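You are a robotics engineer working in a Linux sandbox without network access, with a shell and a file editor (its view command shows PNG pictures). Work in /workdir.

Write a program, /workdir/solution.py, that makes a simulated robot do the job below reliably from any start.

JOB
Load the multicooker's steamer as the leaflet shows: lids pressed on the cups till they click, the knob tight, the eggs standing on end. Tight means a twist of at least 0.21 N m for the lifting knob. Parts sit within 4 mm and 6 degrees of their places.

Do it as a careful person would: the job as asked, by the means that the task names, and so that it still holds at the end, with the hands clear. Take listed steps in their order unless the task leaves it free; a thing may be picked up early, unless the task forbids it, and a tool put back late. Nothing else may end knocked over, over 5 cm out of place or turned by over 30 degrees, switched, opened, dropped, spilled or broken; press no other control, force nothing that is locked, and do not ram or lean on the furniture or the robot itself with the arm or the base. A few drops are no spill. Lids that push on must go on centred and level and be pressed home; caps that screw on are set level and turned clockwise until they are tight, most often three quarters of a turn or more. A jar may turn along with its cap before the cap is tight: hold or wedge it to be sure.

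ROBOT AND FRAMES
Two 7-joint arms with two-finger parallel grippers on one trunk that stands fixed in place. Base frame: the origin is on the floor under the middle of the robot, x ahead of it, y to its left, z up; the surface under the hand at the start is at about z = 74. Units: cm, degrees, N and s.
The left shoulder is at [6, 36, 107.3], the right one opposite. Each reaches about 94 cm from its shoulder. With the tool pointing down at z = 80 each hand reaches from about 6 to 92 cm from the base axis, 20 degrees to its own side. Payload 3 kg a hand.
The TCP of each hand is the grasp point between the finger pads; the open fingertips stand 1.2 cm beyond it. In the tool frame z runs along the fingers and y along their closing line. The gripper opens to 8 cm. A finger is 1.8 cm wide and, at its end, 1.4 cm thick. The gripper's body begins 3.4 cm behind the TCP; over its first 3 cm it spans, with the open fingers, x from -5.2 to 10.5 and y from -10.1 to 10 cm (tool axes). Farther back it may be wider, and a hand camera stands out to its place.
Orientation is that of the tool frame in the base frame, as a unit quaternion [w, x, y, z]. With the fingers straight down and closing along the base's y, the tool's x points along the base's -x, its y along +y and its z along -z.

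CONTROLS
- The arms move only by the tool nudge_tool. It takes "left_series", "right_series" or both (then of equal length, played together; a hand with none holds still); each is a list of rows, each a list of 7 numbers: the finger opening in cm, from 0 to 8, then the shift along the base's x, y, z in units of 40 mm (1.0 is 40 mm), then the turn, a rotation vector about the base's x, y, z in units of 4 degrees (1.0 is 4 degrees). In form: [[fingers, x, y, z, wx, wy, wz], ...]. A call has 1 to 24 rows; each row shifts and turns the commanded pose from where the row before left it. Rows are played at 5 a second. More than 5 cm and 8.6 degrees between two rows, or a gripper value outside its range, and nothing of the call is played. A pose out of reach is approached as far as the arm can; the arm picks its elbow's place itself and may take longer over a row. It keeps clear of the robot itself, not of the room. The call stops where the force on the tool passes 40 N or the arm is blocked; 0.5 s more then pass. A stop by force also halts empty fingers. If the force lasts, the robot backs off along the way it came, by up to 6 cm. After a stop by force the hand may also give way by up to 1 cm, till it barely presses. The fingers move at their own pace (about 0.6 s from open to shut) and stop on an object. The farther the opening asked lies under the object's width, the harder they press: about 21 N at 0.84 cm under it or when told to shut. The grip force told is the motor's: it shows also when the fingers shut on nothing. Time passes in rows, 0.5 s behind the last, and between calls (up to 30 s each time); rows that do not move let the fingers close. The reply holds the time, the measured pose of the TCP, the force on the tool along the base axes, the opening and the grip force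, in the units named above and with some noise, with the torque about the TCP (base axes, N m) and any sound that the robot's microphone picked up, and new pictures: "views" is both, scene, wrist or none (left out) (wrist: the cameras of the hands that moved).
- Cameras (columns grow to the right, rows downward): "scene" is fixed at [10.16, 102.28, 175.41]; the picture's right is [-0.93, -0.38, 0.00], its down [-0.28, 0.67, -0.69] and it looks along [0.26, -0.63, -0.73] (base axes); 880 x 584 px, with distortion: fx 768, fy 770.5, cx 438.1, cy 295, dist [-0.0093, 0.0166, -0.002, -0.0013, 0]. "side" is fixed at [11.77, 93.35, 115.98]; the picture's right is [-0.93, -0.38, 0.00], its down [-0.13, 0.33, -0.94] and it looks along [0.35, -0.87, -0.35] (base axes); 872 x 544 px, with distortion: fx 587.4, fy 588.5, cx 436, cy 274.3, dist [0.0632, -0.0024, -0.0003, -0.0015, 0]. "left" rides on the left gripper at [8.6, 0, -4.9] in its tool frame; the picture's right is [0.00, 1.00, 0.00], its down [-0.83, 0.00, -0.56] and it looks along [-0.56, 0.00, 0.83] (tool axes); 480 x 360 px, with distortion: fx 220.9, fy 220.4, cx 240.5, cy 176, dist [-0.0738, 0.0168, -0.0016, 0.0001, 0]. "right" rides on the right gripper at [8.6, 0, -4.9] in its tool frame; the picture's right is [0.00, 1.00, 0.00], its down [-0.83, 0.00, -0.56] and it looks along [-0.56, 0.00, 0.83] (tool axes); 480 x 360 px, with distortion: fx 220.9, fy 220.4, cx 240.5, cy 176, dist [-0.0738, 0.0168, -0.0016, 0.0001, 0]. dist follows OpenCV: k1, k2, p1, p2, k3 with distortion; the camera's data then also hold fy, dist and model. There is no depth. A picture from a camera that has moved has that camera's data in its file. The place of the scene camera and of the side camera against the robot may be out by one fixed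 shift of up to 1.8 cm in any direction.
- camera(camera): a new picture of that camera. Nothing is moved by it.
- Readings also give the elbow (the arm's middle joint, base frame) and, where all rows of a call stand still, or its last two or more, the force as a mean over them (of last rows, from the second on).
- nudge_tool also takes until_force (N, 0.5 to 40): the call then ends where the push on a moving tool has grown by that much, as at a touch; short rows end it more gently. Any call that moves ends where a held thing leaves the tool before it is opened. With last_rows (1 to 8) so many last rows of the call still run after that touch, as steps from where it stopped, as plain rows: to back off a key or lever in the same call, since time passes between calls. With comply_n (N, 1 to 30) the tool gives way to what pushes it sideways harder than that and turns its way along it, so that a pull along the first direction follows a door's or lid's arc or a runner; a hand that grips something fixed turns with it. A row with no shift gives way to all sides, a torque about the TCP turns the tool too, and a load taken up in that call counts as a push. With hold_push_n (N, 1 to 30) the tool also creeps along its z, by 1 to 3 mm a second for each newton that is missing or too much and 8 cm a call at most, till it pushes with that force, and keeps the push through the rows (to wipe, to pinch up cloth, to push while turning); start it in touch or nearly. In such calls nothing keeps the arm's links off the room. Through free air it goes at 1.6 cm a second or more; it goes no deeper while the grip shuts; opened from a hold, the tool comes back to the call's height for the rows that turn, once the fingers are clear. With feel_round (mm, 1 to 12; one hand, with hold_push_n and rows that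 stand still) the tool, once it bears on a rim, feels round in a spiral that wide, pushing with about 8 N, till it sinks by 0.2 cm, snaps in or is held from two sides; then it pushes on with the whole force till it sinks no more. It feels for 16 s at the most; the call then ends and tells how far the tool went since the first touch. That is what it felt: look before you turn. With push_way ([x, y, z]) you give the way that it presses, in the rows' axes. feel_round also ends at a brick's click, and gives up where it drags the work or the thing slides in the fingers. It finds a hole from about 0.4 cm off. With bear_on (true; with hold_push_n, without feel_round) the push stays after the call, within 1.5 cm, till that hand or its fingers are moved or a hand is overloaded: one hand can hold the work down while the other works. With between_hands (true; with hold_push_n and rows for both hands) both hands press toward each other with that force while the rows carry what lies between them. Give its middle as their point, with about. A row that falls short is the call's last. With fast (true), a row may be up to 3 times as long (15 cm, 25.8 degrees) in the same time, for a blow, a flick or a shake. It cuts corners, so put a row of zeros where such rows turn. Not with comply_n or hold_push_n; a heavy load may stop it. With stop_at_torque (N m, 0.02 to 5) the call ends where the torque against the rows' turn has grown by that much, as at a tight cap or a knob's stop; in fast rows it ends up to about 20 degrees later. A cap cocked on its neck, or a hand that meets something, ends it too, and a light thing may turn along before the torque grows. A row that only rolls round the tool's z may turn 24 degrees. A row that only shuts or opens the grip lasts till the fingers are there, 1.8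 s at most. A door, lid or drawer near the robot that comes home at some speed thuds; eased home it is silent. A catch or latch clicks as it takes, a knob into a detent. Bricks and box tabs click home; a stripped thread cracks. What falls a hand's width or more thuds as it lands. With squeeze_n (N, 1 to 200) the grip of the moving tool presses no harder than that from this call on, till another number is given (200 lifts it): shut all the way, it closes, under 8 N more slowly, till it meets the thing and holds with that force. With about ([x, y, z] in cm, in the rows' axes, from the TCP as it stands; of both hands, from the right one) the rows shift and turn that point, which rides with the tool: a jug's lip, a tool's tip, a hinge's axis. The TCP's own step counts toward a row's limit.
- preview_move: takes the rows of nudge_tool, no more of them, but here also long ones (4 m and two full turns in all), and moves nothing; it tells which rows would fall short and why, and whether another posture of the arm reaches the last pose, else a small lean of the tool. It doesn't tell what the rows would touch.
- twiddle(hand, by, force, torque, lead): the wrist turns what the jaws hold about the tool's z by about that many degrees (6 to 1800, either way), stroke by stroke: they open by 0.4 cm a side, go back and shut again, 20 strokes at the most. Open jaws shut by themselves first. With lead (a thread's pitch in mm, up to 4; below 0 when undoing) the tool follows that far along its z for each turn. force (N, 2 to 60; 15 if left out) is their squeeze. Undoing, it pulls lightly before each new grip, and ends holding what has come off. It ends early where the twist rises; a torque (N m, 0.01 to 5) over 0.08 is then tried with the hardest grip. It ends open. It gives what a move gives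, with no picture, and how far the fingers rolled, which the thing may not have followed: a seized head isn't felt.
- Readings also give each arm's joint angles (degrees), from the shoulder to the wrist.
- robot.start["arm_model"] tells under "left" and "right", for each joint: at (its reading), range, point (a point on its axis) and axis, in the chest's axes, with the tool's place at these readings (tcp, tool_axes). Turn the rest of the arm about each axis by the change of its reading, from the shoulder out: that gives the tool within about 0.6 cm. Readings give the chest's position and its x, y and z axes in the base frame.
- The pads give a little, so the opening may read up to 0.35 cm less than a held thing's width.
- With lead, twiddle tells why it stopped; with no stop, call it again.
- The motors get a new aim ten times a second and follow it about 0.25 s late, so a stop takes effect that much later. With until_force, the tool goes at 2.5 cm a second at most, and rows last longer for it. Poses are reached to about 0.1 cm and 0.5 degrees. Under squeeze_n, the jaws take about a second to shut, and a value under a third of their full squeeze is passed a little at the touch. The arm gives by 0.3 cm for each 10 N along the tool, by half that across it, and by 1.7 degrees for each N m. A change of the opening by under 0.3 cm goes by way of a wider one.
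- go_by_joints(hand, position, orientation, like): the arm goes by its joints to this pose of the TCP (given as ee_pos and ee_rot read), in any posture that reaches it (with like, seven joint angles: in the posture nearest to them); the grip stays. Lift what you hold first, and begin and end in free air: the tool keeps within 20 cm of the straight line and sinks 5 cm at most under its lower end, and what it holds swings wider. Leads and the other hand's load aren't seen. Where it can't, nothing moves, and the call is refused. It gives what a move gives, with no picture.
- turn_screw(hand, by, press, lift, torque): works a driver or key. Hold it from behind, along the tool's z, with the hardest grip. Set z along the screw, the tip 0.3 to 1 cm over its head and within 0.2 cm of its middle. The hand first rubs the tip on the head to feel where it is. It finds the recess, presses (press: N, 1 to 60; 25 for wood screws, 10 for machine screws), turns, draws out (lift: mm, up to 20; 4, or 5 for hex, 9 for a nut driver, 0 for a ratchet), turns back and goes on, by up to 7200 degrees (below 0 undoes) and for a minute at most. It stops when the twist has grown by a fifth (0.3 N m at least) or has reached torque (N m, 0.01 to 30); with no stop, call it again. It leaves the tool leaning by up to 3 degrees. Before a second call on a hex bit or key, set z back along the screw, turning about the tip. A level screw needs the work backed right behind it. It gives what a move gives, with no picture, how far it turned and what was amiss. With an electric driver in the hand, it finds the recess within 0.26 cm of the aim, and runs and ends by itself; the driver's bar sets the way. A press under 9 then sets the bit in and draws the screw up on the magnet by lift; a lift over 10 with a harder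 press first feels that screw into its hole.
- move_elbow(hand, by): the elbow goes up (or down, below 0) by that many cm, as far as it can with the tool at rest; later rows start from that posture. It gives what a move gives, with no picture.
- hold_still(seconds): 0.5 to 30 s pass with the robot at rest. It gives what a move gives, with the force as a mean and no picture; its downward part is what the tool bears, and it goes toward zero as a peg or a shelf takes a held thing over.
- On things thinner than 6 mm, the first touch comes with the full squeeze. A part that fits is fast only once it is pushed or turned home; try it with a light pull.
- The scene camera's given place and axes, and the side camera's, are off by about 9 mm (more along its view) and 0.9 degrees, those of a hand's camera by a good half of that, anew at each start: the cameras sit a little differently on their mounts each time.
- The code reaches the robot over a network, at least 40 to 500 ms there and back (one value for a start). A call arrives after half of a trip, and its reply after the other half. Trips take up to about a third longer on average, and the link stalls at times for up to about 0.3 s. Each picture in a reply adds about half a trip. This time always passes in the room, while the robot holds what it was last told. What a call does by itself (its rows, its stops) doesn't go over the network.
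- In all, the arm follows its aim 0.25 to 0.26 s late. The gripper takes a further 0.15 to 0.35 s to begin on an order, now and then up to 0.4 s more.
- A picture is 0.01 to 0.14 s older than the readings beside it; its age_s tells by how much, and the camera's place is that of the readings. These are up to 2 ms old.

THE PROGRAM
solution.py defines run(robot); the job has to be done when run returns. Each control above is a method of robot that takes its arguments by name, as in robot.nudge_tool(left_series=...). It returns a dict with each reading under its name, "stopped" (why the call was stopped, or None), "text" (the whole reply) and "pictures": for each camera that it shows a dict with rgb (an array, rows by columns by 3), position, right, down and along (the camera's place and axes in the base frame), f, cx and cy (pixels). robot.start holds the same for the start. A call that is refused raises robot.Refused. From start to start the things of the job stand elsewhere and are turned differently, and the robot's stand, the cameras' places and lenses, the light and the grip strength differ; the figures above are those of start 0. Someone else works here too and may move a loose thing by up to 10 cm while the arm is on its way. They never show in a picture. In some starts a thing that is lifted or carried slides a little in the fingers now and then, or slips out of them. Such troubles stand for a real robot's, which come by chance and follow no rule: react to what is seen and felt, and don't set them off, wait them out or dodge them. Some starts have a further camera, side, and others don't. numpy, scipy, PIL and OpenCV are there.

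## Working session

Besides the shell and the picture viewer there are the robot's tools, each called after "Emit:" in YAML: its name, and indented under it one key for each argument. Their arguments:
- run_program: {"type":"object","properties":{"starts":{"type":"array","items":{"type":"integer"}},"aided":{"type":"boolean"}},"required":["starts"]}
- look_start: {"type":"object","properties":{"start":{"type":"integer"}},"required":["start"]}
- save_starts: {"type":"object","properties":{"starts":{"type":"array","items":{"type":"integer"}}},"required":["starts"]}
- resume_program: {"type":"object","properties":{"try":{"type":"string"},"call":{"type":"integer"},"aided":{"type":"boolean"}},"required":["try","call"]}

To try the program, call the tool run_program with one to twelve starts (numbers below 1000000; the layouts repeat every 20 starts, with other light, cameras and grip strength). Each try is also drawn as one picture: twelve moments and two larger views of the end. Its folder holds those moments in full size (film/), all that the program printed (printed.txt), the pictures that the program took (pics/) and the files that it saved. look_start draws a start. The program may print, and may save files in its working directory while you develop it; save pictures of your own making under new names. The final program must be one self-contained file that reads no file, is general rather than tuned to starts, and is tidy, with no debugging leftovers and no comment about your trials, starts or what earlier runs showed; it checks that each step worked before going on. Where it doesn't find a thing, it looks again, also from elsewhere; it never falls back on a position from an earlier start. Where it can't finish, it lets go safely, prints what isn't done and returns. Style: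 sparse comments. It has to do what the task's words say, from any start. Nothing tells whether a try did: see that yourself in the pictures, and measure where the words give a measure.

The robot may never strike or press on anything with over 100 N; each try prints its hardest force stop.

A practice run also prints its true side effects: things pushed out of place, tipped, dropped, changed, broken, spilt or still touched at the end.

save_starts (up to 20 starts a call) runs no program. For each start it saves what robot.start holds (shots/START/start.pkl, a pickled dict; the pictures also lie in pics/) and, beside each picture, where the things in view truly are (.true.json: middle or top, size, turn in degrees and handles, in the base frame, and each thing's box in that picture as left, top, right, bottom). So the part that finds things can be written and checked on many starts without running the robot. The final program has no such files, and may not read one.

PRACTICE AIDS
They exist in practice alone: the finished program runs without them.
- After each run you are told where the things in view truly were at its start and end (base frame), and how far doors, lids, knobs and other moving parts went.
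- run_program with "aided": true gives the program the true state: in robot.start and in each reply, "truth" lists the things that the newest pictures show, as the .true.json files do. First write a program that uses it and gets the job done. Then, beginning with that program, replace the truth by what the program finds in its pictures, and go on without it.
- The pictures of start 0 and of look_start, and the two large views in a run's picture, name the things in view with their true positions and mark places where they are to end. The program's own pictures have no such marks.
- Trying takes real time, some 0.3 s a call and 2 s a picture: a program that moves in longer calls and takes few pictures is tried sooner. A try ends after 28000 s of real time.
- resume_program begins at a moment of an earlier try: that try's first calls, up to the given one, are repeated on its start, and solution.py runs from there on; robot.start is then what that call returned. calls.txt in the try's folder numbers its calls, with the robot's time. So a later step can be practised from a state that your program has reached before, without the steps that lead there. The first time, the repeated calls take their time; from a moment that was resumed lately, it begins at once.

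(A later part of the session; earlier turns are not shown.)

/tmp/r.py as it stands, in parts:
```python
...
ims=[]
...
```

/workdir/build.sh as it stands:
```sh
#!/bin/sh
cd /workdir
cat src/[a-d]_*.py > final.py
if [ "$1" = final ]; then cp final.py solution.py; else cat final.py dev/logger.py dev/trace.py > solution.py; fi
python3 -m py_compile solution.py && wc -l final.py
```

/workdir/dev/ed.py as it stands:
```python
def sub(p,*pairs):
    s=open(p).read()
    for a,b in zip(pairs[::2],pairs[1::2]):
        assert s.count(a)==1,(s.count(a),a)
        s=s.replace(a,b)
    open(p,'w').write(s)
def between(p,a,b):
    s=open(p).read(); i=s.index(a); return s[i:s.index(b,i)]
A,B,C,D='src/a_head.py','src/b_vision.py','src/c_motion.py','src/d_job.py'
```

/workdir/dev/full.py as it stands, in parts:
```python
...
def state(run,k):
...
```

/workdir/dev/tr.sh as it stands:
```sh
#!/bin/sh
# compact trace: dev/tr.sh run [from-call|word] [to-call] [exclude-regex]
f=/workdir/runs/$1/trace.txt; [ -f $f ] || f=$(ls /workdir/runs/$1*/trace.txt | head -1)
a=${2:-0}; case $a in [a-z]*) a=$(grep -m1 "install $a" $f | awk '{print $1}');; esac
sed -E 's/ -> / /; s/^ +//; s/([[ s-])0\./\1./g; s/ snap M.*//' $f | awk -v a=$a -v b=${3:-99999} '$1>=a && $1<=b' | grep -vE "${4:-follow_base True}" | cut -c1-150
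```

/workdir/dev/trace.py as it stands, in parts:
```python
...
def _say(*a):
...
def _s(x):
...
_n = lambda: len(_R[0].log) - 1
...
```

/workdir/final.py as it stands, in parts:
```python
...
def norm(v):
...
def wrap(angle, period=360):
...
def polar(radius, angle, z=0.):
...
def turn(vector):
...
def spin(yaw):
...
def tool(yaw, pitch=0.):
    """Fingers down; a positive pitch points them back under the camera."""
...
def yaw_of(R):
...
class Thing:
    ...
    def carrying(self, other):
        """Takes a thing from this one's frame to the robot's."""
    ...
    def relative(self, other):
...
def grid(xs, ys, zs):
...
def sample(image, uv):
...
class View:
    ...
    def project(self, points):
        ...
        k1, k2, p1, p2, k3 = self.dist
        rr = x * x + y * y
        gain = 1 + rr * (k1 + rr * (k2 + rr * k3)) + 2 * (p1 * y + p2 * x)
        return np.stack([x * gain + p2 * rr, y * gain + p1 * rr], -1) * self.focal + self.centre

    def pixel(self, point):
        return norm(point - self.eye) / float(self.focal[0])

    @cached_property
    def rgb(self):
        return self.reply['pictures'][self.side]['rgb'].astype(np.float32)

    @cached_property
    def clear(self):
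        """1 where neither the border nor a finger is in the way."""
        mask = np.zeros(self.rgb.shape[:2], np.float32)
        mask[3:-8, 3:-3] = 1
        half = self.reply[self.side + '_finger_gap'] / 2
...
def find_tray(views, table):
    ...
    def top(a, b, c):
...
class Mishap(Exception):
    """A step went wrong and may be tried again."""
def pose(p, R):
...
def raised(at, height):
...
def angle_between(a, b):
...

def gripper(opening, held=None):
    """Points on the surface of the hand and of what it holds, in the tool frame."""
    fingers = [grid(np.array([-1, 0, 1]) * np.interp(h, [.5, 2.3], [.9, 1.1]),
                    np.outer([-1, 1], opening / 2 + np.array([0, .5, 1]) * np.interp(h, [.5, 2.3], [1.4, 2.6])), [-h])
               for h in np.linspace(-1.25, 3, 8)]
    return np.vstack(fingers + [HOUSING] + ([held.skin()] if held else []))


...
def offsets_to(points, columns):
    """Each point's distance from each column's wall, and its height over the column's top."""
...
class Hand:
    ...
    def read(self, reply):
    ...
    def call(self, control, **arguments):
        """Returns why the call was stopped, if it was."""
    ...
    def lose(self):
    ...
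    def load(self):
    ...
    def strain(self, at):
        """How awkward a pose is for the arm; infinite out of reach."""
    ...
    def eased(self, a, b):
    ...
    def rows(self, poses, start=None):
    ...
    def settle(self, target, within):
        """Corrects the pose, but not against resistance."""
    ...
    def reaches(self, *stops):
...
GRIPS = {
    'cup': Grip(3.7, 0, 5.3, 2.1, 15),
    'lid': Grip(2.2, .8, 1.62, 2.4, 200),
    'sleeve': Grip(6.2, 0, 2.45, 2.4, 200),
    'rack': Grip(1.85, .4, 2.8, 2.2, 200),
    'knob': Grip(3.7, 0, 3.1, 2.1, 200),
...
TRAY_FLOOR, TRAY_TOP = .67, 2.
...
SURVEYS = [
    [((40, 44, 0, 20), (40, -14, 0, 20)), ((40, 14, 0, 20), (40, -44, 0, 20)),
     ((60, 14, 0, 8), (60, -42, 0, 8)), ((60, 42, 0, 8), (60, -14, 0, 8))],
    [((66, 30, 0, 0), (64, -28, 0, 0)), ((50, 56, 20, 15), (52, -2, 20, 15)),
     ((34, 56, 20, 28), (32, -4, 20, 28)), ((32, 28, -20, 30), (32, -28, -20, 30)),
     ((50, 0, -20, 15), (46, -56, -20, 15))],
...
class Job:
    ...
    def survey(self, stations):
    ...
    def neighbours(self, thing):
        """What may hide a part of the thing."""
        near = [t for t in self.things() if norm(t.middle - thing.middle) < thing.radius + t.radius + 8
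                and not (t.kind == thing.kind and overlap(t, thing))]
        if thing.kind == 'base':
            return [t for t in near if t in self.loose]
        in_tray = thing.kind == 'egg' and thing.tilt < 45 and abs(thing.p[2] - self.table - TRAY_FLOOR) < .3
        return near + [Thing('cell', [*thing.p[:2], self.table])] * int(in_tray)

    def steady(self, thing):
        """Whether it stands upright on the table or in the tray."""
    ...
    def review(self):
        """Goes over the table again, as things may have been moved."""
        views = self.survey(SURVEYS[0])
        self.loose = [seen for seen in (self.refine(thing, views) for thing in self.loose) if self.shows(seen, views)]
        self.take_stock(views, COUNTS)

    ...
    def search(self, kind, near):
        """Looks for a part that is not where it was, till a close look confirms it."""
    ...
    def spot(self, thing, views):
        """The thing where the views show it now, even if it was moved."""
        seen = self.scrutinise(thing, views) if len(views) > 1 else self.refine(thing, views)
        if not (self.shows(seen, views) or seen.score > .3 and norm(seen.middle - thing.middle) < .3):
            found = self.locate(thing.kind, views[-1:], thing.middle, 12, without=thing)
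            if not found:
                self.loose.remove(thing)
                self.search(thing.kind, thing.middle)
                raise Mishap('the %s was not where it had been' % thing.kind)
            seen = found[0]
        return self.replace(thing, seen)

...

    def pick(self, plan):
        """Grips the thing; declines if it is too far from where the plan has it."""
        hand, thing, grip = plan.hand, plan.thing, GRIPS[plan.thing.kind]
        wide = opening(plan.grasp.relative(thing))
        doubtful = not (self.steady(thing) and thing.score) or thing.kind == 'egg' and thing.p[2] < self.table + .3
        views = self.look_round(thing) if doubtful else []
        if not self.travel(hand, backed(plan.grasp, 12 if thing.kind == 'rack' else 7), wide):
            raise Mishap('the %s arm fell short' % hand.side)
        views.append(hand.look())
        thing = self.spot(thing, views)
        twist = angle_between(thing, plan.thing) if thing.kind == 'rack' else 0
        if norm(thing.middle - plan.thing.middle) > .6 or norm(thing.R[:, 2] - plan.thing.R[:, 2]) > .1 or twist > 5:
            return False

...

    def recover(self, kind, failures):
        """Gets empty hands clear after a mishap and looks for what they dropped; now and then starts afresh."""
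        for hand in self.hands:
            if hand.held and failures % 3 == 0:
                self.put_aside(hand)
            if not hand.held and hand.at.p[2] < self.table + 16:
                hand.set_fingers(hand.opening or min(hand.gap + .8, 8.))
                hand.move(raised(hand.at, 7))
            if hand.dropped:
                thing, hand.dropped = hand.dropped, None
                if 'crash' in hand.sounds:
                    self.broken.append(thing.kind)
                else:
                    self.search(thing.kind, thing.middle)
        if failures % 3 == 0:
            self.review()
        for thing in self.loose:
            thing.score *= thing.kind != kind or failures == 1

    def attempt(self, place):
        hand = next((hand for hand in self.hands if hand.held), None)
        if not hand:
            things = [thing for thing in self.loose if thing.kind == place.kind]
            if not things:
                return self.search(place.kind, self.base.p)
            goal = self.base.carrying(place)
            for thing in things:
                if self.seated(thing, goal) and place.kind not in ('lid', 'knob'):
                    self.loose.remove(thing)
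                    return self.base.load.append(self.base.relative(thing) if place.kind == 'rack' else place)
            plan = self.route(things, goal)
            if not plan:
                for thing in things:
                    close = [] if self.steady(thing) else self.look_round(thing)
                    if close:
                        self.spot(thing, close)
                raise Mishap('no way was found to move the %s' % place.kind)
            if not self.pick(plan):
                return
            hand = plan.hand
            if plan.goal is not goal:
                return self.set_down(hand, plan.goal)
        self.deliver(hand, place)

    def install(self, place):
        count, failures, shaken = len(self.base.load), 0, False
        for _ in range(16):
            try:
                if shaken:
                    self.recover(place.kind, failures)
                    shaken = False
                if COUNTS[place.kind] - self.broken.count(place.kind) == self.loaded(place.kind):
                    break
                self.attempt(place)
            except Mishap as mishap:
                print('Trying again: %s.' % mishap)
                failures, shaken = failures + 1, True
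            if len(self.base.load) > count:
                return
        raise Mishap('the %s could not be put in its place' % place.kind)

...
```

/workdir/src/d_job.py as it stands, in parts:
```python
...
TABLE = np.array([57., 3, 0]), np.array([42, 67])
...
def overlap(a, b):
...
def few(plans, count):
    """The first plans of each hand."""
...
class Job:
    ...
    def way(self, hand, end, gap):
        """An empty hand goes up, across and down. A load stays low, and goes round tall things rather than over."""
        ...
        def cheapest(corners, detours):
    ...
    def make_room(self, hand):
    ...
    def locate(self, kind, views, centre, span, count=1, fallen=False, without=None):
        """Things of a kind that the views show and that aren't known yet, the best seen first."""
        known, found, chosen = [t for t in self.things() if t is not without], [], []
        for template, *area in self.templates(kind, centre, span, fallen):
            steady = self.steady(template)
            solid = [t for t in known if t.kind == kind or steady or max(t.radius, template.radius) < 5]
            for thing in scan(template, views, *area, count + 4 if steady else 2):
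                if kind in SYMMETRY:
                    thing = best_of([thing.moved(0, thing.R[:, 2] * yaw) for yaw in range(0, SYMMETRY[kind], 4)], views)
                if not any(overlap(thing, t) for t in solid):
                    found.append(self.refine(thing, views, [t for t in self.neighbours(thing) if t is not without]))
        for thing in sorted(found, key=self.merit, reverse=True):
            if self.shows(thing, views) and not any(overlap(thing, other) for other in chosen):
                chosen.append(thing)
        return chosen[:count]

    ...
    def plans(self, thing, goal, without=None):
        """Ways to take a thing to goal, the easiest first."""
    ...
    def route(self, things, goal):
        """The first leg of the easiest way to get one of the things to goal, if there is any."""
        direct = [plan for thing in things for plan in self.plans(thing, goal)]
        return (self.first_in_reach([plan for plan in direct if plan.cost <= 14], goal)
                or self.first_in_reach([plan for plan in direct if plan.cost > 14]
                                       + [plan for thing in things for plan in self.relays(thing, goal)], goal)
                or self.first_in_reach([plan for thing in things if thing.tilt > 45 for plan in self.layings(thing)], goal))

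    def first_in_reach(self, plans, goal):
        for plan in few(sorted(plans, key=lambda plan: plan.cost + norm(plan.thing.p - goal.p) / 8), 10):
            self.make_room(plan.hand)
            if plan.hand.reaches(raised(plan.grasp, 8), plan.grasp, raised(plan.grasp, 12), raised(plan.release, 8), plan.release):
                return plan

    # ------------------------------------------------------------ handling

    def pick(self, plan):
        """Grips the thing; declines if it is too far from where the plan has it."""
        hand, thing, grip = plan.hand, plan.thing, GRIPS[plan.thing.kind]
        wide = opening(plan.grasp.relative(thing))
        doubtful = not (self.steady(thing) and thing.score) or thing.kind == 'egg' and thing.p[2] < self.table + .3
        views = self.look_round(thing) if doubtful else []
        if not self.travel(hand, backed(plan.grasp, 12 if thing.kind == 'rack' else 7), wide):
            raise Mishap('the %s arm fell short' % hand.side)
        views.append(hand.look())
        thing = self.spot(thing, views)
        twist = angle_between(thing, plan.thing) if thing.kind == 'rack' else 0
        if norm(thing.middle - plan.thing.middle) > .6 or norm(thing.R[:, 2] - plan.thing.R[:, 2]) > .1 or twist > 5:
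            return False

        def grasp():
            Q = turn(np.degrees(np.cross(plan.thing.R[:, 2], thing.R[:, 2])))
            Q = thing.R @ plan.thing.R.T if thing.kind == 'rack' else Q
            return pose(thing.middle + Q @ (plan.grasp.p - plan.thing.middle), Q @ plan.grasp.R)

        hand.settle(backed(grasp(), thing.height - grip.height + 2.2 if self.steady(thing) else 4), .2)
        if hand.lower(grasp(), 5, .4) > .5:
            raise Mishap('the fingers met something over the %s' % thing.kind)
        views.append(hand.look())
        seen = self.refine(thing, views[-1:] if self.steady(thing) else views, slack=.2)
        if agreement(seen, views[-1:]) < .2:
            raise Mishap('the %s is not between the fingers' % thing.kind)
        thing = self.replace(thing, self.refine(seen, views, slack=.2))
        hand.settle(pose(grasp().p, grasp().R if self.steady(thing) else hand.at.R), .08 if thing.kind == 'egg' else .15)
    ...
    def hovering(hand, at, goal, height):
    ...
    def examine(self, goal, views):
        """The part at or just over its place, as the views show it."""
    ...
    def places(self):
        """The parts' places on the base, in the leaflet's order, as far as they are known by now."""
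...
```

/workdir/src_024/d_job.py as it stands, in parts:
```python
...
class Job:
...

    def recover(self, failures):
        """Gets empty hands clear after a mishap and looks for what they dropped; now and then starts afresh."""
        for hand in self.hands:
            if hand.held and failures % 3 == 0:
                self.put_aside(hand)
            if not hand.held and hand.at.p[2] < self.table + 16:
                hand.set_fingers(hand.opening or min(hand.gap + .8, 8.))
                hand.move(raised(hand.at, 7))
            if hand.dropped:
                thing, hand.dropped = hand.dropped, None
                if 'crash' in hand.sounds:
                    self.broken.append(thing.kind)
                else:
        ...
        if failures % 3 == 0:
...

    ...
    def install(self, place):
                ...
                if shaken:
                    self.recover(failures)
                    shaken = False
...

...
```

View /workdir/view/rack.png

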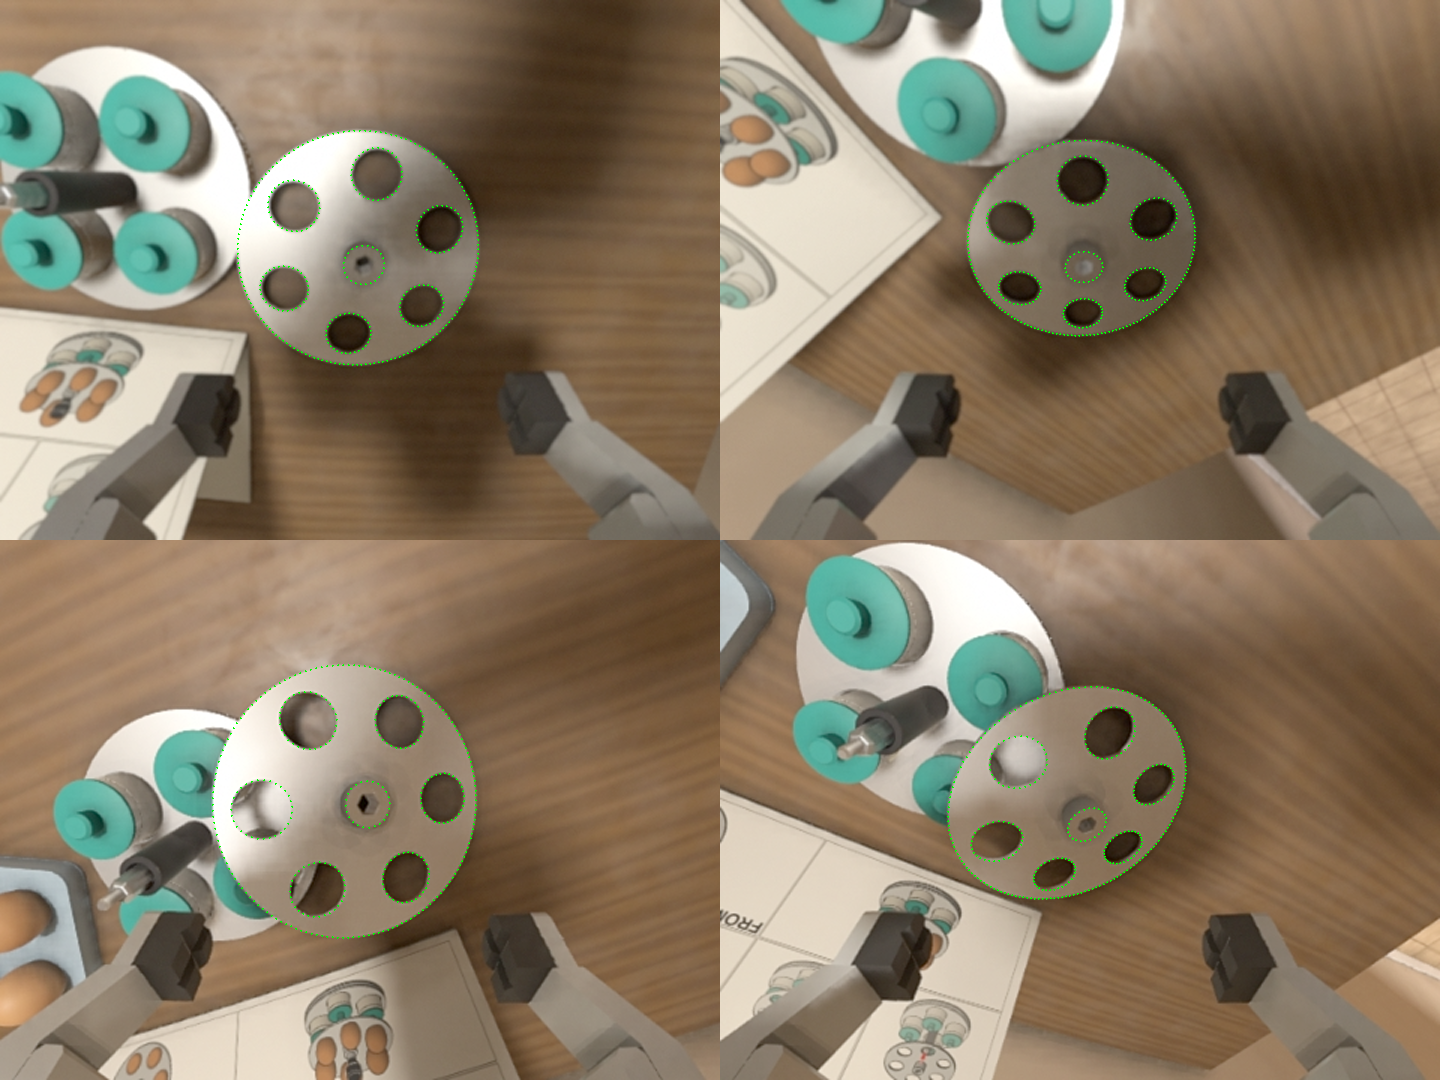

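```bash
cd /workdir && cat > /tmp/e.py <<'EOF'
exec(open('/workdir/dev/ed.py').read())
sub(D,"""                if not any(overlap(thing, t) for t in solid):
""","""                if not any(overlap(thing, t) for t in solid) and not any(norm(thing.p - t.p) < 1.5 for t in known):
""",
"""        twist = angle_between(thing, plan.thing) if thing.kind == 'rack' else 0
        if norm(thing.middle - plan.thing.middle) > .6 or norm(thing.R[:, 2] - plan.thing.R[:, 2]) > .1 or twist > 5:
            return False

        def grasp():
            Q = turn(np.degrees(np.cross(plan.thing.R[:, 2], thing.R[:, 2])))
            Q = thing.R @ plan.thing.R.T if thing.kind == 'rack' else Q
            return pose(thing.middle + Q @ (plan.grasp.p - plan.thing.middle), Q @ plan.grasp.R)

""","""
        def grasp():
            Q = turn(np.degrees(np.cross(plan.thing.R[:, 2], thing.R[:, 2])))
            if thing.kind == 'rack':
                Q = turn(thing.R[:, 2] * wrap(yaw_of((Q @ plan.thing.R).T @ thing.R), 60)) @ Q
            return pose(thing.middle + Q @ (plan.grasp.p - plan.thing.middle), Q @ plan.grasp.R)

        if norm(thing.middle - plan.thing.middle) > .6 or norm(thing.R[:, 2] - plan.thing.R[:, 2]) > .1:
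            return False
        if angle_between(grasp(), plan.grasp) > 7:
            return False
""")
EOF
python3 /tmp/e.py && ./build.sh && cat >> /tmp/r.py <<'EOF'
for run,k0,near in (('024_start43',268,[59.8,34.7,82]),('024_start48',253,[56.6,14.9,85])):
    L,job,view=state('runs/'+run,k0)
    job.loose=[t for t in job.loose if t.kind!='rack']
    V=[view(k) for k in [k for k in range(k0,k0+14) if L[k][2].get('pictures')][:2]]
    F=job.locate('rack',V,np.array(near),16,2,fallen=True); job.loose.append(F[0]); print(_s(F))
    goal=job.base.carrying(job.places()[0]); p=job.route(F[:1],goal); print(_s(p))
    job.loose.remove(F[0]); h=p.hand; h.at=p.grasp; h.held=p.grasp.relative(p.thing); h.gap=2.8
    print(_s(job.way(h,job.hovering(h,p.release,p.goal,5.5),0.)))
EOF
python3 /tmp/r.py | tail -6
```

```text
1627 final.py
[rack[59.75 34.63 74.80] t4.9 y49.3 s0.85]
Plan(1.5 left rack grasp<60 35 77 y4 p2> release<54 18 84 y-19 p0>)
[<60 35 84 y4 p2>, <58 29 84 y-3 p1>, <58 29 87 y-3 p1>, <58 28 87 y-5 p1>, <58 28 89 y-5 p1>, <54 18 90 y-19 p0>, <54 18 90 y-19 p0>]
[rack[56.49 15.11 77.21] t21.1 y127.0 s0.82]
Plan(1.8 left rack grasp<56 16 79 y-38 p-11> release<55 3 84 y-45 p5>)
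[<56 16 87 y-38 p-11>, <55 8 87 y-42 p-1>, <55 8 89 y-42 p-1>, <55 3 90 y-45 p5>, <55 3 90 y-45 p5>]
```

```bash
cd /workdir && cat > dev/moved.py <<'EOF'
import sys,glob,pickle,numpy as np
for run in sorted(glob.glob('runs/0*')):
    if len(sys.argv)>1 and not any(a in run for a in sys.argv[1:]): continue
    try: L=pickle.load(open(run+'/log.pkl','rb'))
    except Exception as e: continue
    prev=None
    for i,e in enumerate(L):
        n,kw,o=e[:3]
        T=o.get('truth') if isinstance(o,dict) else None
        if not T: continue
        tcp=[np.array(o[s+'_ee_pos']) for s in('left','right')]
        if prev is not None:
            for t in T:
                c=np.array(t['centre']); same=[np.array(u['centre']) for u in prev if u['name']==t['name']]
                gone=[s for s in same if not any(np.linalg.norm(s-u['centre'])<1 for u in T if u['name']==t['name'])]
                if same and min(np.linalg.norm(c-s) for s in same)>1.5:
                    g=[s for s in gone if np.linalg.norm(s-c)<11 and abs(s[2]-c[2])<.15]
                    held=any(o[s+'_finger_gap']<5.5 and o[s+'_grasp_force']>3 and np.linalg.norm(p-c)<6 for s,p in zip(('left','right'),tcp))
                    if g and not held and t['tilt']<3: print(run[5:],i,t['name'],np.round(g[0],1),'->',c,'hand dist %.0f'%min(np.linalg.norm(p-c) for p in tcp),e[3] if len(e)>3 else '')
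        prev=T
EOF
python3 dev/moved.py 019 02 | head -60
```

```text
Traceback (most recent call last):
  File "/workdir/dev/moved.py", line 11, in <module>
    tcp=[np.array(o[s+'_ee_pos']) for s in('left','right')]
                  ~^^^^^^^^^^^^^
KeyError: 'left_ee_pos'
```

```bash
cd /workdir && sed -i "s/if not T: continue/if not T or 'left_ee_pos' not in o: continue/" dev/moved.py && python3 dev/moved.py 019 02 | head -60
```

```text
019_start0 33 pudding cup [35.5 52.2 76.1] -> [28.8 57.3 76.1] hand dist 10 spot
019_start10 6 steamer base [70.9 12.7 79.7] -> [65.3 16.2 79.7] hand dist 8 calibrate
021_start12 111 cup lid [62.7 -2.  75.1] -> [63.5  5.3 75.2] hand dist 8 spot
021_start12 112 cup lid [63.5  5.3 75.2] -> [63.8  7.8 75.1] hand dist 10 spot
022_start10 6 steamer base [70.9 12.7 79.7] -> [63.4 15.3 79.7] hand dist 8 calibrate
022_start12 37 pudding cup [58.9 24.6 76.1] -> [63.4 24.5 76.1] hand dist 5 spot
023_start24 38 pudding cup [45.1 17.8 76.1] -> [47.3 18.  76.1] hand dist 7 spot
023_start34 90 pudding cup [32.4 19.7 76.2] -> [35.8 13.6 76.1] hand dist 8 spot
023_start36 6 steamer base [60.   6.9 79.7] -> [62.7 11.4 79.7] hand dist 13 calibrate
024_start40 30 pudding cup [29.7 19.4 76.1] -> [35.1 11.8 76.1] hand dist 10 spot
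024_start40 64 pudding cup [37.1 30.1 76.1] -> [36.1 26.5 76.1] hand dist 4 spot
024_start40 132 cup lid [29.5  4.5 75.2] -> [33.9  7.3 75.1] hand dist 5 spot
024_start41 231 spacer sleeve [39.5 13.  79.1] -> [45.9  8.  79. ] hand dist 9 spot
024_start42 68 pudding cup [40.8 47.6 76.1] -> [40.  53.4 76.1] hand dist 10 pick
024_start42 242 spacer sleeve [52.  19.3 77.4] -> [51.4 16.5 77.4] hand dist 8 spot
024_start43 6 steamer base [47.  11.1 79.7] -> [54.1 17.6 79.7] hand dist 17 calibrate
024_start44 31 pudding cup [45.2 17.8 76.1] -> [40.4 24.6 76.1] hand dist 12 pick
024_start48 213 spacer sleeve [45.5 48.4 77.4] -> [45.  41.6 77.4] hand dist 7 spot
024_start51 59 cup lid [34.2  5.2 75.1] -> [34.5  3.2 75.2] hand dist 7 spot
024_start53 34 pudding cup [31.8 11.9 76.1] -> [38.8  6.4 76.1] hand dist 10 spot
```

```bash
cd /workdir && for a in "024_start40 26 42" "024_start42 62 80" "024_start44 27 45" "024_start53 27 50" "021_start12 104 125"; do set -- $a; echo "== $1"; dev/tr.sh $1 $2 $3 "follow_base|check_grip|examine|seat" | cut -c1-130; done
```

```text
== 024_start40
26 calibrate None base[49.81 4.04 73.97] y138.5 ERR[.01 -.06 -.03] T0 y-.5 [-.04  .08  .78 -.4  -.02  .5 ] [-.48  .3  -.29  .14 -.
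26 locate rack x1 rack[52.51 33.52 73.97] y28.4 s.89 ERR[.01 -.08 -.03] T0 y-.6 cpu12
26 locate cup x4 cup[29.75 19.76 73.97] s.74 ERR[.05 .36 -.03] T0
26 locate lid x4 lid[37.28 -20.60 73.97] s.80
26 locate egg x6 egg[52.43 -18.86 74.64] s.82 ERR[.03 -.06 -.02] T0 cpu6
26 locate sleeve x1 sleeve[54.52 46.98 73.97] s.78 ERR[.02 -.12 -.03] T0 cpu5
26 locate knob x1 knob[35.65 -37.52 73.97] s.69 cpu3
26 install cup 101s
27 route Plan(1.4 right cup grasp<30 20 78 y80 p0> release<55 4 78 y29 p0>)
29 spot cup[29.70 19.39 73.97] s.72 ERR[-.00 -.01 -.03] T0
32 pick RAISED Mishap('the cup is not between the fingers')
35 route Plan(1.3 right cup grasp<30 19 78 y80 p0> release<55 4 78 y29 p0>)
37 locate cup x1 cup[35.06 11.83 73.97] s.74 ERR[-.04 .03 -.03] T0
37 spot cup[35.06 11.83 73.97] s.74 ERR[-.04 .03 -.03] T0
37 pick False gap 7.36
40 route Plan(0.4 left cup grasp<35 12 78 y-50 p0> release<55 4 78 y-21 p0>)
42 spot cup[35.16 11.85 73.97] s.67 ERR[.06 .05 -.03] T0
== 024_start42
64 install cup 228s
65 route Plan(1.8 left cup grasp<41 48 78 y10 p0> release<46 10 78 y-10 p0>)
69 locate cup x1 cup[39.93 54.27 74.02] s.74 ERR[.03 -.03 .02] T0
69 spot cup[39.93 54.27 74.02] s.74 ERR[.03 -.03 .02] T0
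69 pick False gap 7.37
70 route Plan(1.8 left cup grasp<40 54 78 y20 p0> release<46 10 78 y-10 p0>)
72 spot cup[39.90 54.32 74.02] s.72 ERR[-.00 .02 .02] T0
76 pick cup[.06 .01 3.78] t179.7 gap 5.23
== 024_start44
27 calibrate None base[62.62 9.86 74.04] y25.0 ERR[.02 -.04 .04] T0 y0.0 [-.09  .07 -.55  .03 -.61  .05] [ .29 -.13 -.21 -.09 -.  
27 locate rack x1 rack[72.14 40.93 74.04] y30.3 s.90 ERR[.04 -.17 .04] T0 y0.3 cpu8
27 locate cup x4 cup[35.71 17.05 74.04] s.74 ERR[.01 -.05 .04] T0
27 locate lid x4 lid[39.37 -13.00 74.04] s.82 ERR[.07 -.00 .09] T0
27 locate egg x6 egg[47.63 -40.34 74.04] s.79 ERR[.03 -.04 .08] T0 cpu6
27 locate sleeve x1 sleeve[42.91 6.42 74.04] s.85 ERR[.01 -.08 .04] T0 cpu4
27 locate knob x1 knob[48.70 -28.39 74.04] s.70 cpu3
27 install cup 92s
30 route Plan(0.4 left cup grasp<45 18 78 y-50 p0> release<68 8 78 y-45 p0>)
32 locate cup x1 cup[40.43 24.60 74.04] s.82 ERR[.03 -.00 .04] T0
32 spot cup[40.43 24.60 74.04] s.82 ERR[.03 -.00 .04] T0
32 pick False gap 7.43
33 route Plan(0.4 left cup grasp<49 29 78 y-20 p0> release<68 8 78 y-45 p0>)
35 spot cup[48.75 29.12 74.04] s.73 ERR[-.05 .02 .04] T0
39 pick cup[.01 .01 3.64] t179.6 gap 5.26
== 024_start53
27 calibrate None base[33.48 -7.40 73.98] y86.8 ERR[-.02 -.00 -.02] T0 y-.2 [ .29  .65 -.73  .04  .1   .52] [ .05  .26  .32 -.13 -
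27 locate rack x1 rack[57.64 18.70 73.98] y8.1 s.81 ERR[-.06 -.10 -.02] T0 y0.1 cpu10
27 locate cup x4 cup[24.51 23.45 73.98] s.73 ERR[-.09 -.05 -.02] T0
27 locate lid x4 lid[27.28 -33.03 73.98] s.76 ERR[.28 -.13 .03] T0
27 locate egg x6 egg[61.75 -23.00 74.65] s.73 ERR[.15 .20 -.01] T0 cpu5
27 locate sleeve x1 sleeve[24.67 6.32 73.98] s.83 ERR[-.13 -.08 -.02] T0 cpu4
27 locate knob x1 knob[36.80 -41.96 73.98] s.69 cpu3
27 install cup 97s
30 route Plan(0.6 right cup grasp<32 12 78 y70 p0> release<38 -4 78 y67 p0>)
33 spot cup[31.71 12.03 73.98] s.72 ERR[-.09 .13 -.02] T0
36 pick RAISED Mishap('the cup is not between the fingers')
39 route Plan(0.6 right cup grasp<32 12 78 y70 p0> release<38 -4 78 y67 p0>)
41 locate cup x1 cup[38.88 6.57 73.98] s.71 ERR[.08 .17 -.02] T0
41 spot cup[38.88 6.57 73.98] s.71 ERR[.08 .17 -.02] T0
41 pick False gap 7.42
42 route Plan(0.4 right cup grasp<39 7 78 y60 p0> release<38 -4 78 y67 p0>)
44 spot cup[38.77 6.53 73.98] s.73 ERR[-.03 .13 -.02] T0
48 pick cup[.03 -.00 3.78] t179.6 gap 5.24
== 021_start12
107 install lid 333s
108 route Plan(3.8 left lid grasp<63 -2 76 y-50 p-8> release<82 12 80 y-20 p-8>)
110 spot lid[62.78 -2.09 73.99] s.70 ERR[.08 -.09 .04] T0
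113 pick RAISED Mishap('the lid is not between the fingers')
116 route Plan(3.8 left lid grasp<63 -2 76 y-50 p-8> release<82 12 80 y-20 p-8>)
118 locate lid x1 lid[63.91 7.76 73.99] s.66 ERR[.11 -.04 .04] T0
118 spot lid[63.91 7.76 73.99] s.66 ERR[.11 -.04 .04] T0
118 pick False gap 3.97
119 route Plan(4.2 left lid grasp<64 8 76 y0 p-8> release<82 12 80 y-20 p-8>)
121 spot lid[63.94 7.76 73.99] s.71 ERR[.14 -.04 .04] T0
125 pick lid[.32 -.00 2.39] t172.3 gap 1.62
```

```bash
cd /workdir && cat > /tmp/e.py <<'EOF'
exec(open('/workdir/dev/ed.py').read())
sub(C,"""def gripper(opening, held=None):""","""def gripper(gap, held=None):""",
"np.outer([-1, 1], opening / 2 +","np.outer([-1, 1], gap / 2 +")
sub(D,"""        in_tray = thing.kind == 'egg' and thing.tilt < 45 and abs(thing.p[2] - self.table - TRAY_FLOOR) < .3
        return near + [Thing('cell', [*thing.p[:2], self.table])] * int(in_tray)
""","""        return near + [Thing('cell', [*thing.p[:2], self.table])] if self.in_tray(thing) else near

    def in_tray(self, thing):
        return thing.kind == 'egg' and thing.tilt < 45 and abs(thing.p[2] - self.table - TRAY_FLOOR) < .3
""",
"""        views = self.survey(SURVEYS[0])
        self.loose = [""","""        views = self.survey(SURVEYS[0])
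        self.tray = find_tray(views, self.table) or self.tray
        self.loose = [""",
"""            if not found:
                self.loose.remove(thing)
                self.search(thing.kind, thing.middle)
                raise Mishap('the %s was not where it had been' % thing.kind)
""","""            if not found or self.in_tray(thing) and norm(found[0].p - thing.p) > 1.5:
                self.loose.remove(thing)
                if self.in_tray(thing):
                    self.review()
                else:
                    self.search(thing.kind, thing.middle)
                raise Mishap('the %s was not where it had been' % thing.kind)
""",
"""    def recover(self, kind, failures):""","""    def recover(self, failures):""",
"""        for thing in self.loose:
            thing.score *= thing.kind != kind or failures == 1
""","",
"self.recover(place.kind, failures)","self.recover(failures)",
"""    def pick(self, plan):
        \"\"\"Grips the thing; declines if it is too far from where the plan has it.\"\"\"
""","""    def pick(self, plan, wary):
        \"\"\"Grips the thing; declines if it is too far from where the plan has it.\"\"\"
""",
"""        doubtful = not (self.steady(thing) and thing.score) or thing.kind == 'egg' and thing.p[2] < self.table + .3
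""","""        doubtful = wary or not self.steady(thing) or thing.kind == 'egg' and not (self.in_tray(thing) and thing.score)
""",
"    def attempt(self, place):","    def attempt(self, place, wary):",
"if not self.pick(plan):","if not self.pick(plan, wary):",
"self.attempt(place)","self.attempt(place, failures > 1)")
EOF
python3 /tmp/e.py && ./build.sh && awk 'length>120 {print FILENAME": "FNR": "$0}' src/*.py; python3 -m pyflakes final.py 2>&1 | head
```

```text
1631 final.py
src/d_job.py: 133:             free = [at for at in detours if hand.strain(raised(at, 5)) < 3 and (np.abs(at.p - TABLE[0])[:2] < TABLE[1] - 10).all()]
src/d_job.py: 139:             corners = cheapest(corners, [pose(hand.at.p + shift, hand.at.R) for shift in polar(7, np.arange(0, 360, 30))])
src/d_job.py: 194:         for more_yaw, more_pitch, farther in grid(np.arange(-100, 101, 20), [0, -10, 10, 20, -20, -35, 35], [0, 3, 7, 14]):
src/d_job.py: 249:                 series[hand.side + '_series'] = hand.rows(hand.eased(hand.at, pose([x, y, self.table + 32], tool(yaw, pitch))))
src/d_job.py: 304:                 low, high = np.maximum(centre[:2] - span, top[:2] - radius), np.minimum(centre[:2] + span, top[:2] + radius)
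src/d_job.py: 346:                 hand.wood = np.median(np.vstack([sample(v.colour, v.project(area))[sample(v.clear, v.project(area)) > .99]
src/d_job.py: 419:                 found += [self.examine(self.base.carrying(place), views) for place in self.places() if place.kind == kind]
src/d_job.py: 554:                 extra = (onward[0].cost if onward else 30) + (4 if place.p[2] > self.table + .3 or thing.kind != 'egg' else 12)
src/d_job.py: 561:         places.sort(key=lambda place: norm(place.p - thing.p) / 10 - min(offsets_to(place.p[None], obstacles)[0].min(), 16))
src/d_job.py: 577:                 or self.first_in_reach([plan for thing in things if thing.tilt > 45 for plan in self.layings(thing)], goal))
src/d_job.py: 582:             if plan.hand.reaches(raised(plan.grasp, 8), plan.grasp, raised(plan.grasp, 12), raised(plan.release, 8), plan.release):
src/d_job.py: 616:         hand.settle(pose(grasp().p, grasp().R if self.steady(thing) else hand.at.R), .08 if thing.kind == 'egg' else .15)
src/d_job.py: 802:             places += [Thing('egg', holes[k], rack.R @ spin(60 * k)) for k in (far + np.array([0, 1, -1, 2, -2, 3])) % 6]
src/d_job.py: 803:         return [place for place in places if not any(t.kind == place.kind and overlap(t, place) for t in self.base.load)]
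python3.13: No module named pyflakes
```

```bash
cd /workdir && cat > /tmp/e.py <<'EOF'
exec(open('/workdir/dev/ed.py').read())
sub(D,"""            free = [at for at in detours if hand.strain(raised(at, 5)) < 3 and (np.abs(at.p - TABLE[0])[:2] < TABLE[1] - 10).all()]
""","""            free = [at for at in detours
                    if hand.strain(raised(at, 5)) < 3 and (np.abs(at.p - TABLE[0])[:2] < TABLE[1] - 10).all()]
""",
"""            corners = cheapest(corners, [pose(hand.at.p + shift, hand.at.R) for shift in polar(7, np.arange(0, 360, 30))])
""","""            corners = cheapest(corners, [pose(p, hand.at.R) for p in hand.at.p + polar(7, np.arange(0, 360, 30))])
""",
"""        for more_yaw, more_pitch, farther in grid(np.arange(-100, 101, 20), [0, -10, 10, 20, -20, -35, 35], [0, 3, 7, 14]):
""","""        changes = grid(np.arange(-100, 101, 20), [0, -10, 10, 20, -20, -35, 35], [0, 3, 7, 14])
        for more_yaw, more_pitch, farther in changes:
""",
"""                series[hand.side + '_series'] = hand.rows(hand.eased(hand.at, pose([x, y, self.table + 32], tool(yaw, pitch))))
""","""                end = pose([x, y, self.table + 32], tool(yaw, pitch))
                series[hand.side + '_series'] = hand.rows(hand.eased(hand.at, end))
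""",
"""                low, high = np.maximum(centre[:2] - span, top[:2] - radius), np.minimum(centre[:2] + span, top[:2] + radius)
""","""                low = np.maximum(centre[:2] - span, top[:2] - radius)
                high = np.minimum(centre[:2] + span, top[:2] + radius)
""",
"""                hand.wood = np.median(np.vstack([sample(v.colour, v.project(area))[sample(v.clear, v.project(area)) > .99]
                                                 for v in views if v.side == hand.side]), 0)
""","""                hand.wood = np.median(np.vstack([v.colours_at(area) for v in views if v.side == hand.side]), 0)
""",
"""                found += [self.examine(self.base.carrying(place), views) for place in self.places() if place.kind == kind]
""","""                found += [self.examine(self.base.carrying(at), views) for at in self.places() if at.kind == kind]
""",
"""                extra = (onward[0].cost if onward else 30) + (4 if place.p[2] > self.table + .3 or thing.kind != 'egg' else 12)
""","""                wobbly = thing.kind == 'egg' and not self.in_tray(place)
                extra = (onward[0].cost if onward else 30) + (12 if wobbly else 4)
""",
"""        places.sort(key=lambda place: norm(place.p - thing.p) / 10 - min(offsets_to(place.p[None], obstacles)[0].min(), 16))
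""","""        places.sort(key=lambda at: norm(at.p - thing.p) / 10 - min(offsets_to(at.p[None], obstacles)[0].min(), 16))
""",
between(D,"        direct = [plan for thing in things for plan in self.plans(thing, goal)]","    # ------------------------------------------------------------ handling"),
"""        direct = [plan for thing in things for plan in self.plans(thing, goal)]
        relays = (plan for thing in things for plan in self.relays(thing, goal))
        layings = (plan for thing in things if thing.tilt > 45 for plan in self.layings(thing))
        return (self.first_in_reach([plan for plan in direct if plan.cost <= 14], goal)
                or self.first_in_reach([plan for plan in direct if plan.cost > 14] + list(relays), goal)
                or self.first_in_reach(layings, goal))

    def first_in_reach(self, plans, goal):
        for plan in few(sorted(plans, key=lambda plan: plan.cost + norm(plan.thing.p - goal.p) / 8), 10):
            grasp, release = plan.grasp, plan.release
            self.make_room(plan.hand)
            if plan.hand.reaches(raised(grasp, 8), grasp, raised(grasp, 12), raised(release, 8), release):
                return plan

""",
"""        hand.settle(pose(grasp().p, grasp().R if self.steady(thing) else hand.at.R), .08 if thing.kind == 'egg' else .15)
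""","""        hand.settle(grasp() if self.steady(thing) else pose(grasp().p, hand.at.R), .08 if thing.kind == 'egg' else .15)
""",
"""            places += [Thing('egg', holes[k], rack.R @ spin(60 * k)) for k in (far + np.array([0, 1, -1, 2, -2, 3])) % 6]
        return [place for place in places if not any(t.kind == place.kind and overlap(t, place) for t in self.base.load)]
""","""            order = (far + np.array([0, 1, -1, 2, -2, 3])) % 6
            places += [Thing('egg', holes[k], rack.R @ spin(60 * k)) for k in order]
        return [at for at in places if not any(t.kind == at.kind and overlap(t, at) for t in self.base.load)]
""")
sub(B,"""    @cached_property
    def edges(self):""","""    def colours_at(self, points):
        uv = self.project(points)
        return sample(self.colour, uv)[sample(self.clear, uv) > .99]

    @cached_property
    def edges(self):""")
EOF
python3 /tmp/e.py && ./build.sh && awk 'length>120 {print FILENAME": "FNR": "$0}' src/*.py; python3 dev/plan.py - 10 13
```

```text
1642 final.py
10 [70.9 12.7] l0(0,0) l1(0,0) l1(0,0) l2(0,0) l3(0,0) l3(0,0) l3(0,0) l2(0,0) l1(0,0) l5(0,0) l8(-15,-15) r10(-22,-22) r7(-15,-15) r4(-8,-8) >r22(55,-25) r12(0,0) 22s
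13 [33.5 -7.4] r1(0,0) l2(0,0) r3(0,0) l1(0,0) r3(0,0) l4(0,0) r7(30,30) r2(0,0) l1(0,0) r4(0,0) r4(0,0) l5(0,0) r5(0,0) l4(0,0) r12(0,0) 23s
```

```bash
cd /workdir && cat > dev/drop.py <<'EOF'


# dev only: lets things fall on purpose, to practise the recoveries
_DROP = {'cup': .06, 'lid': .04, 'sleeve': .35, 'rack': .5, 'knob': .5, 'egg': .3}
_rng = [None]; _drops = [0]; _count = [None]
_pick0 = Job.pick
def _pick(self, plan, wary):
    if _rng[0] is None: _rng[0] = np.random.default_rng(int(abs(self.robot.start['left_ee_pos'][0] * 1e4 + self.robot.start['right_ee_pos'][1] * 77700)))
    _count[0] = None
    r = _pick0(self, plan, wary); kind = plan.thing.kind
    if r and _drops[0] < 5 and _rng[0].random() < _DROP[kind]:
        _drops[0] += 1; _DROP[kind] *= .6 if kind == 'egg' else .2
        _count[0] = int(_rng[0].integers(5, 20)) if kind != 'rack' else int(_rng[0].integers(12, 32))
    return r
Job.pick = _pick
_follow0 = Hand.follow
def _follow(self, poses, **options):
    if not self.held or _count[0] is None or options: return _follow0(self, poses, **options)
    if _count[0] + 2 >= len(poses):
        _count[0] = max(_count[0] - len(poses) - 3, 0)
        return _follow0(self, poses)
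    k, _count[0] = _count[0], None
    if k > 14:
        _follow0(self, poses[:k - 14]); poses = poses[k - 14:]; k = 14
    poses = poses + [poses[-1]] * 8
    rows = self.rows(poses[:k + 7]); kind = self.held.kind
    for r in rows[k:k + 2]: r[0] = min(self.gap + .5, 8.)
    held, self.held = self.held, None
    self.call('nudge_tool', **{self.side + '_series': rows})
    self.held = held
    _say('%d FORCED DROP %s gap %.2f heard %s' % (_n(), _s(poses[k + 2].carrying(held)), self.gap, self.sounds))
    if self.gap < GRIPS[kind].width * .6: self.lose()
    return _follow0(self, poses[k + 7:])
Hand.follow = _follow
EOF
cat final.py dev/logger.py dev/trace.py dev/drop.py > solution.py && python3 -c "
import ast;ast.parse(open('solution.py').read())"
```

```text
(no output)
```

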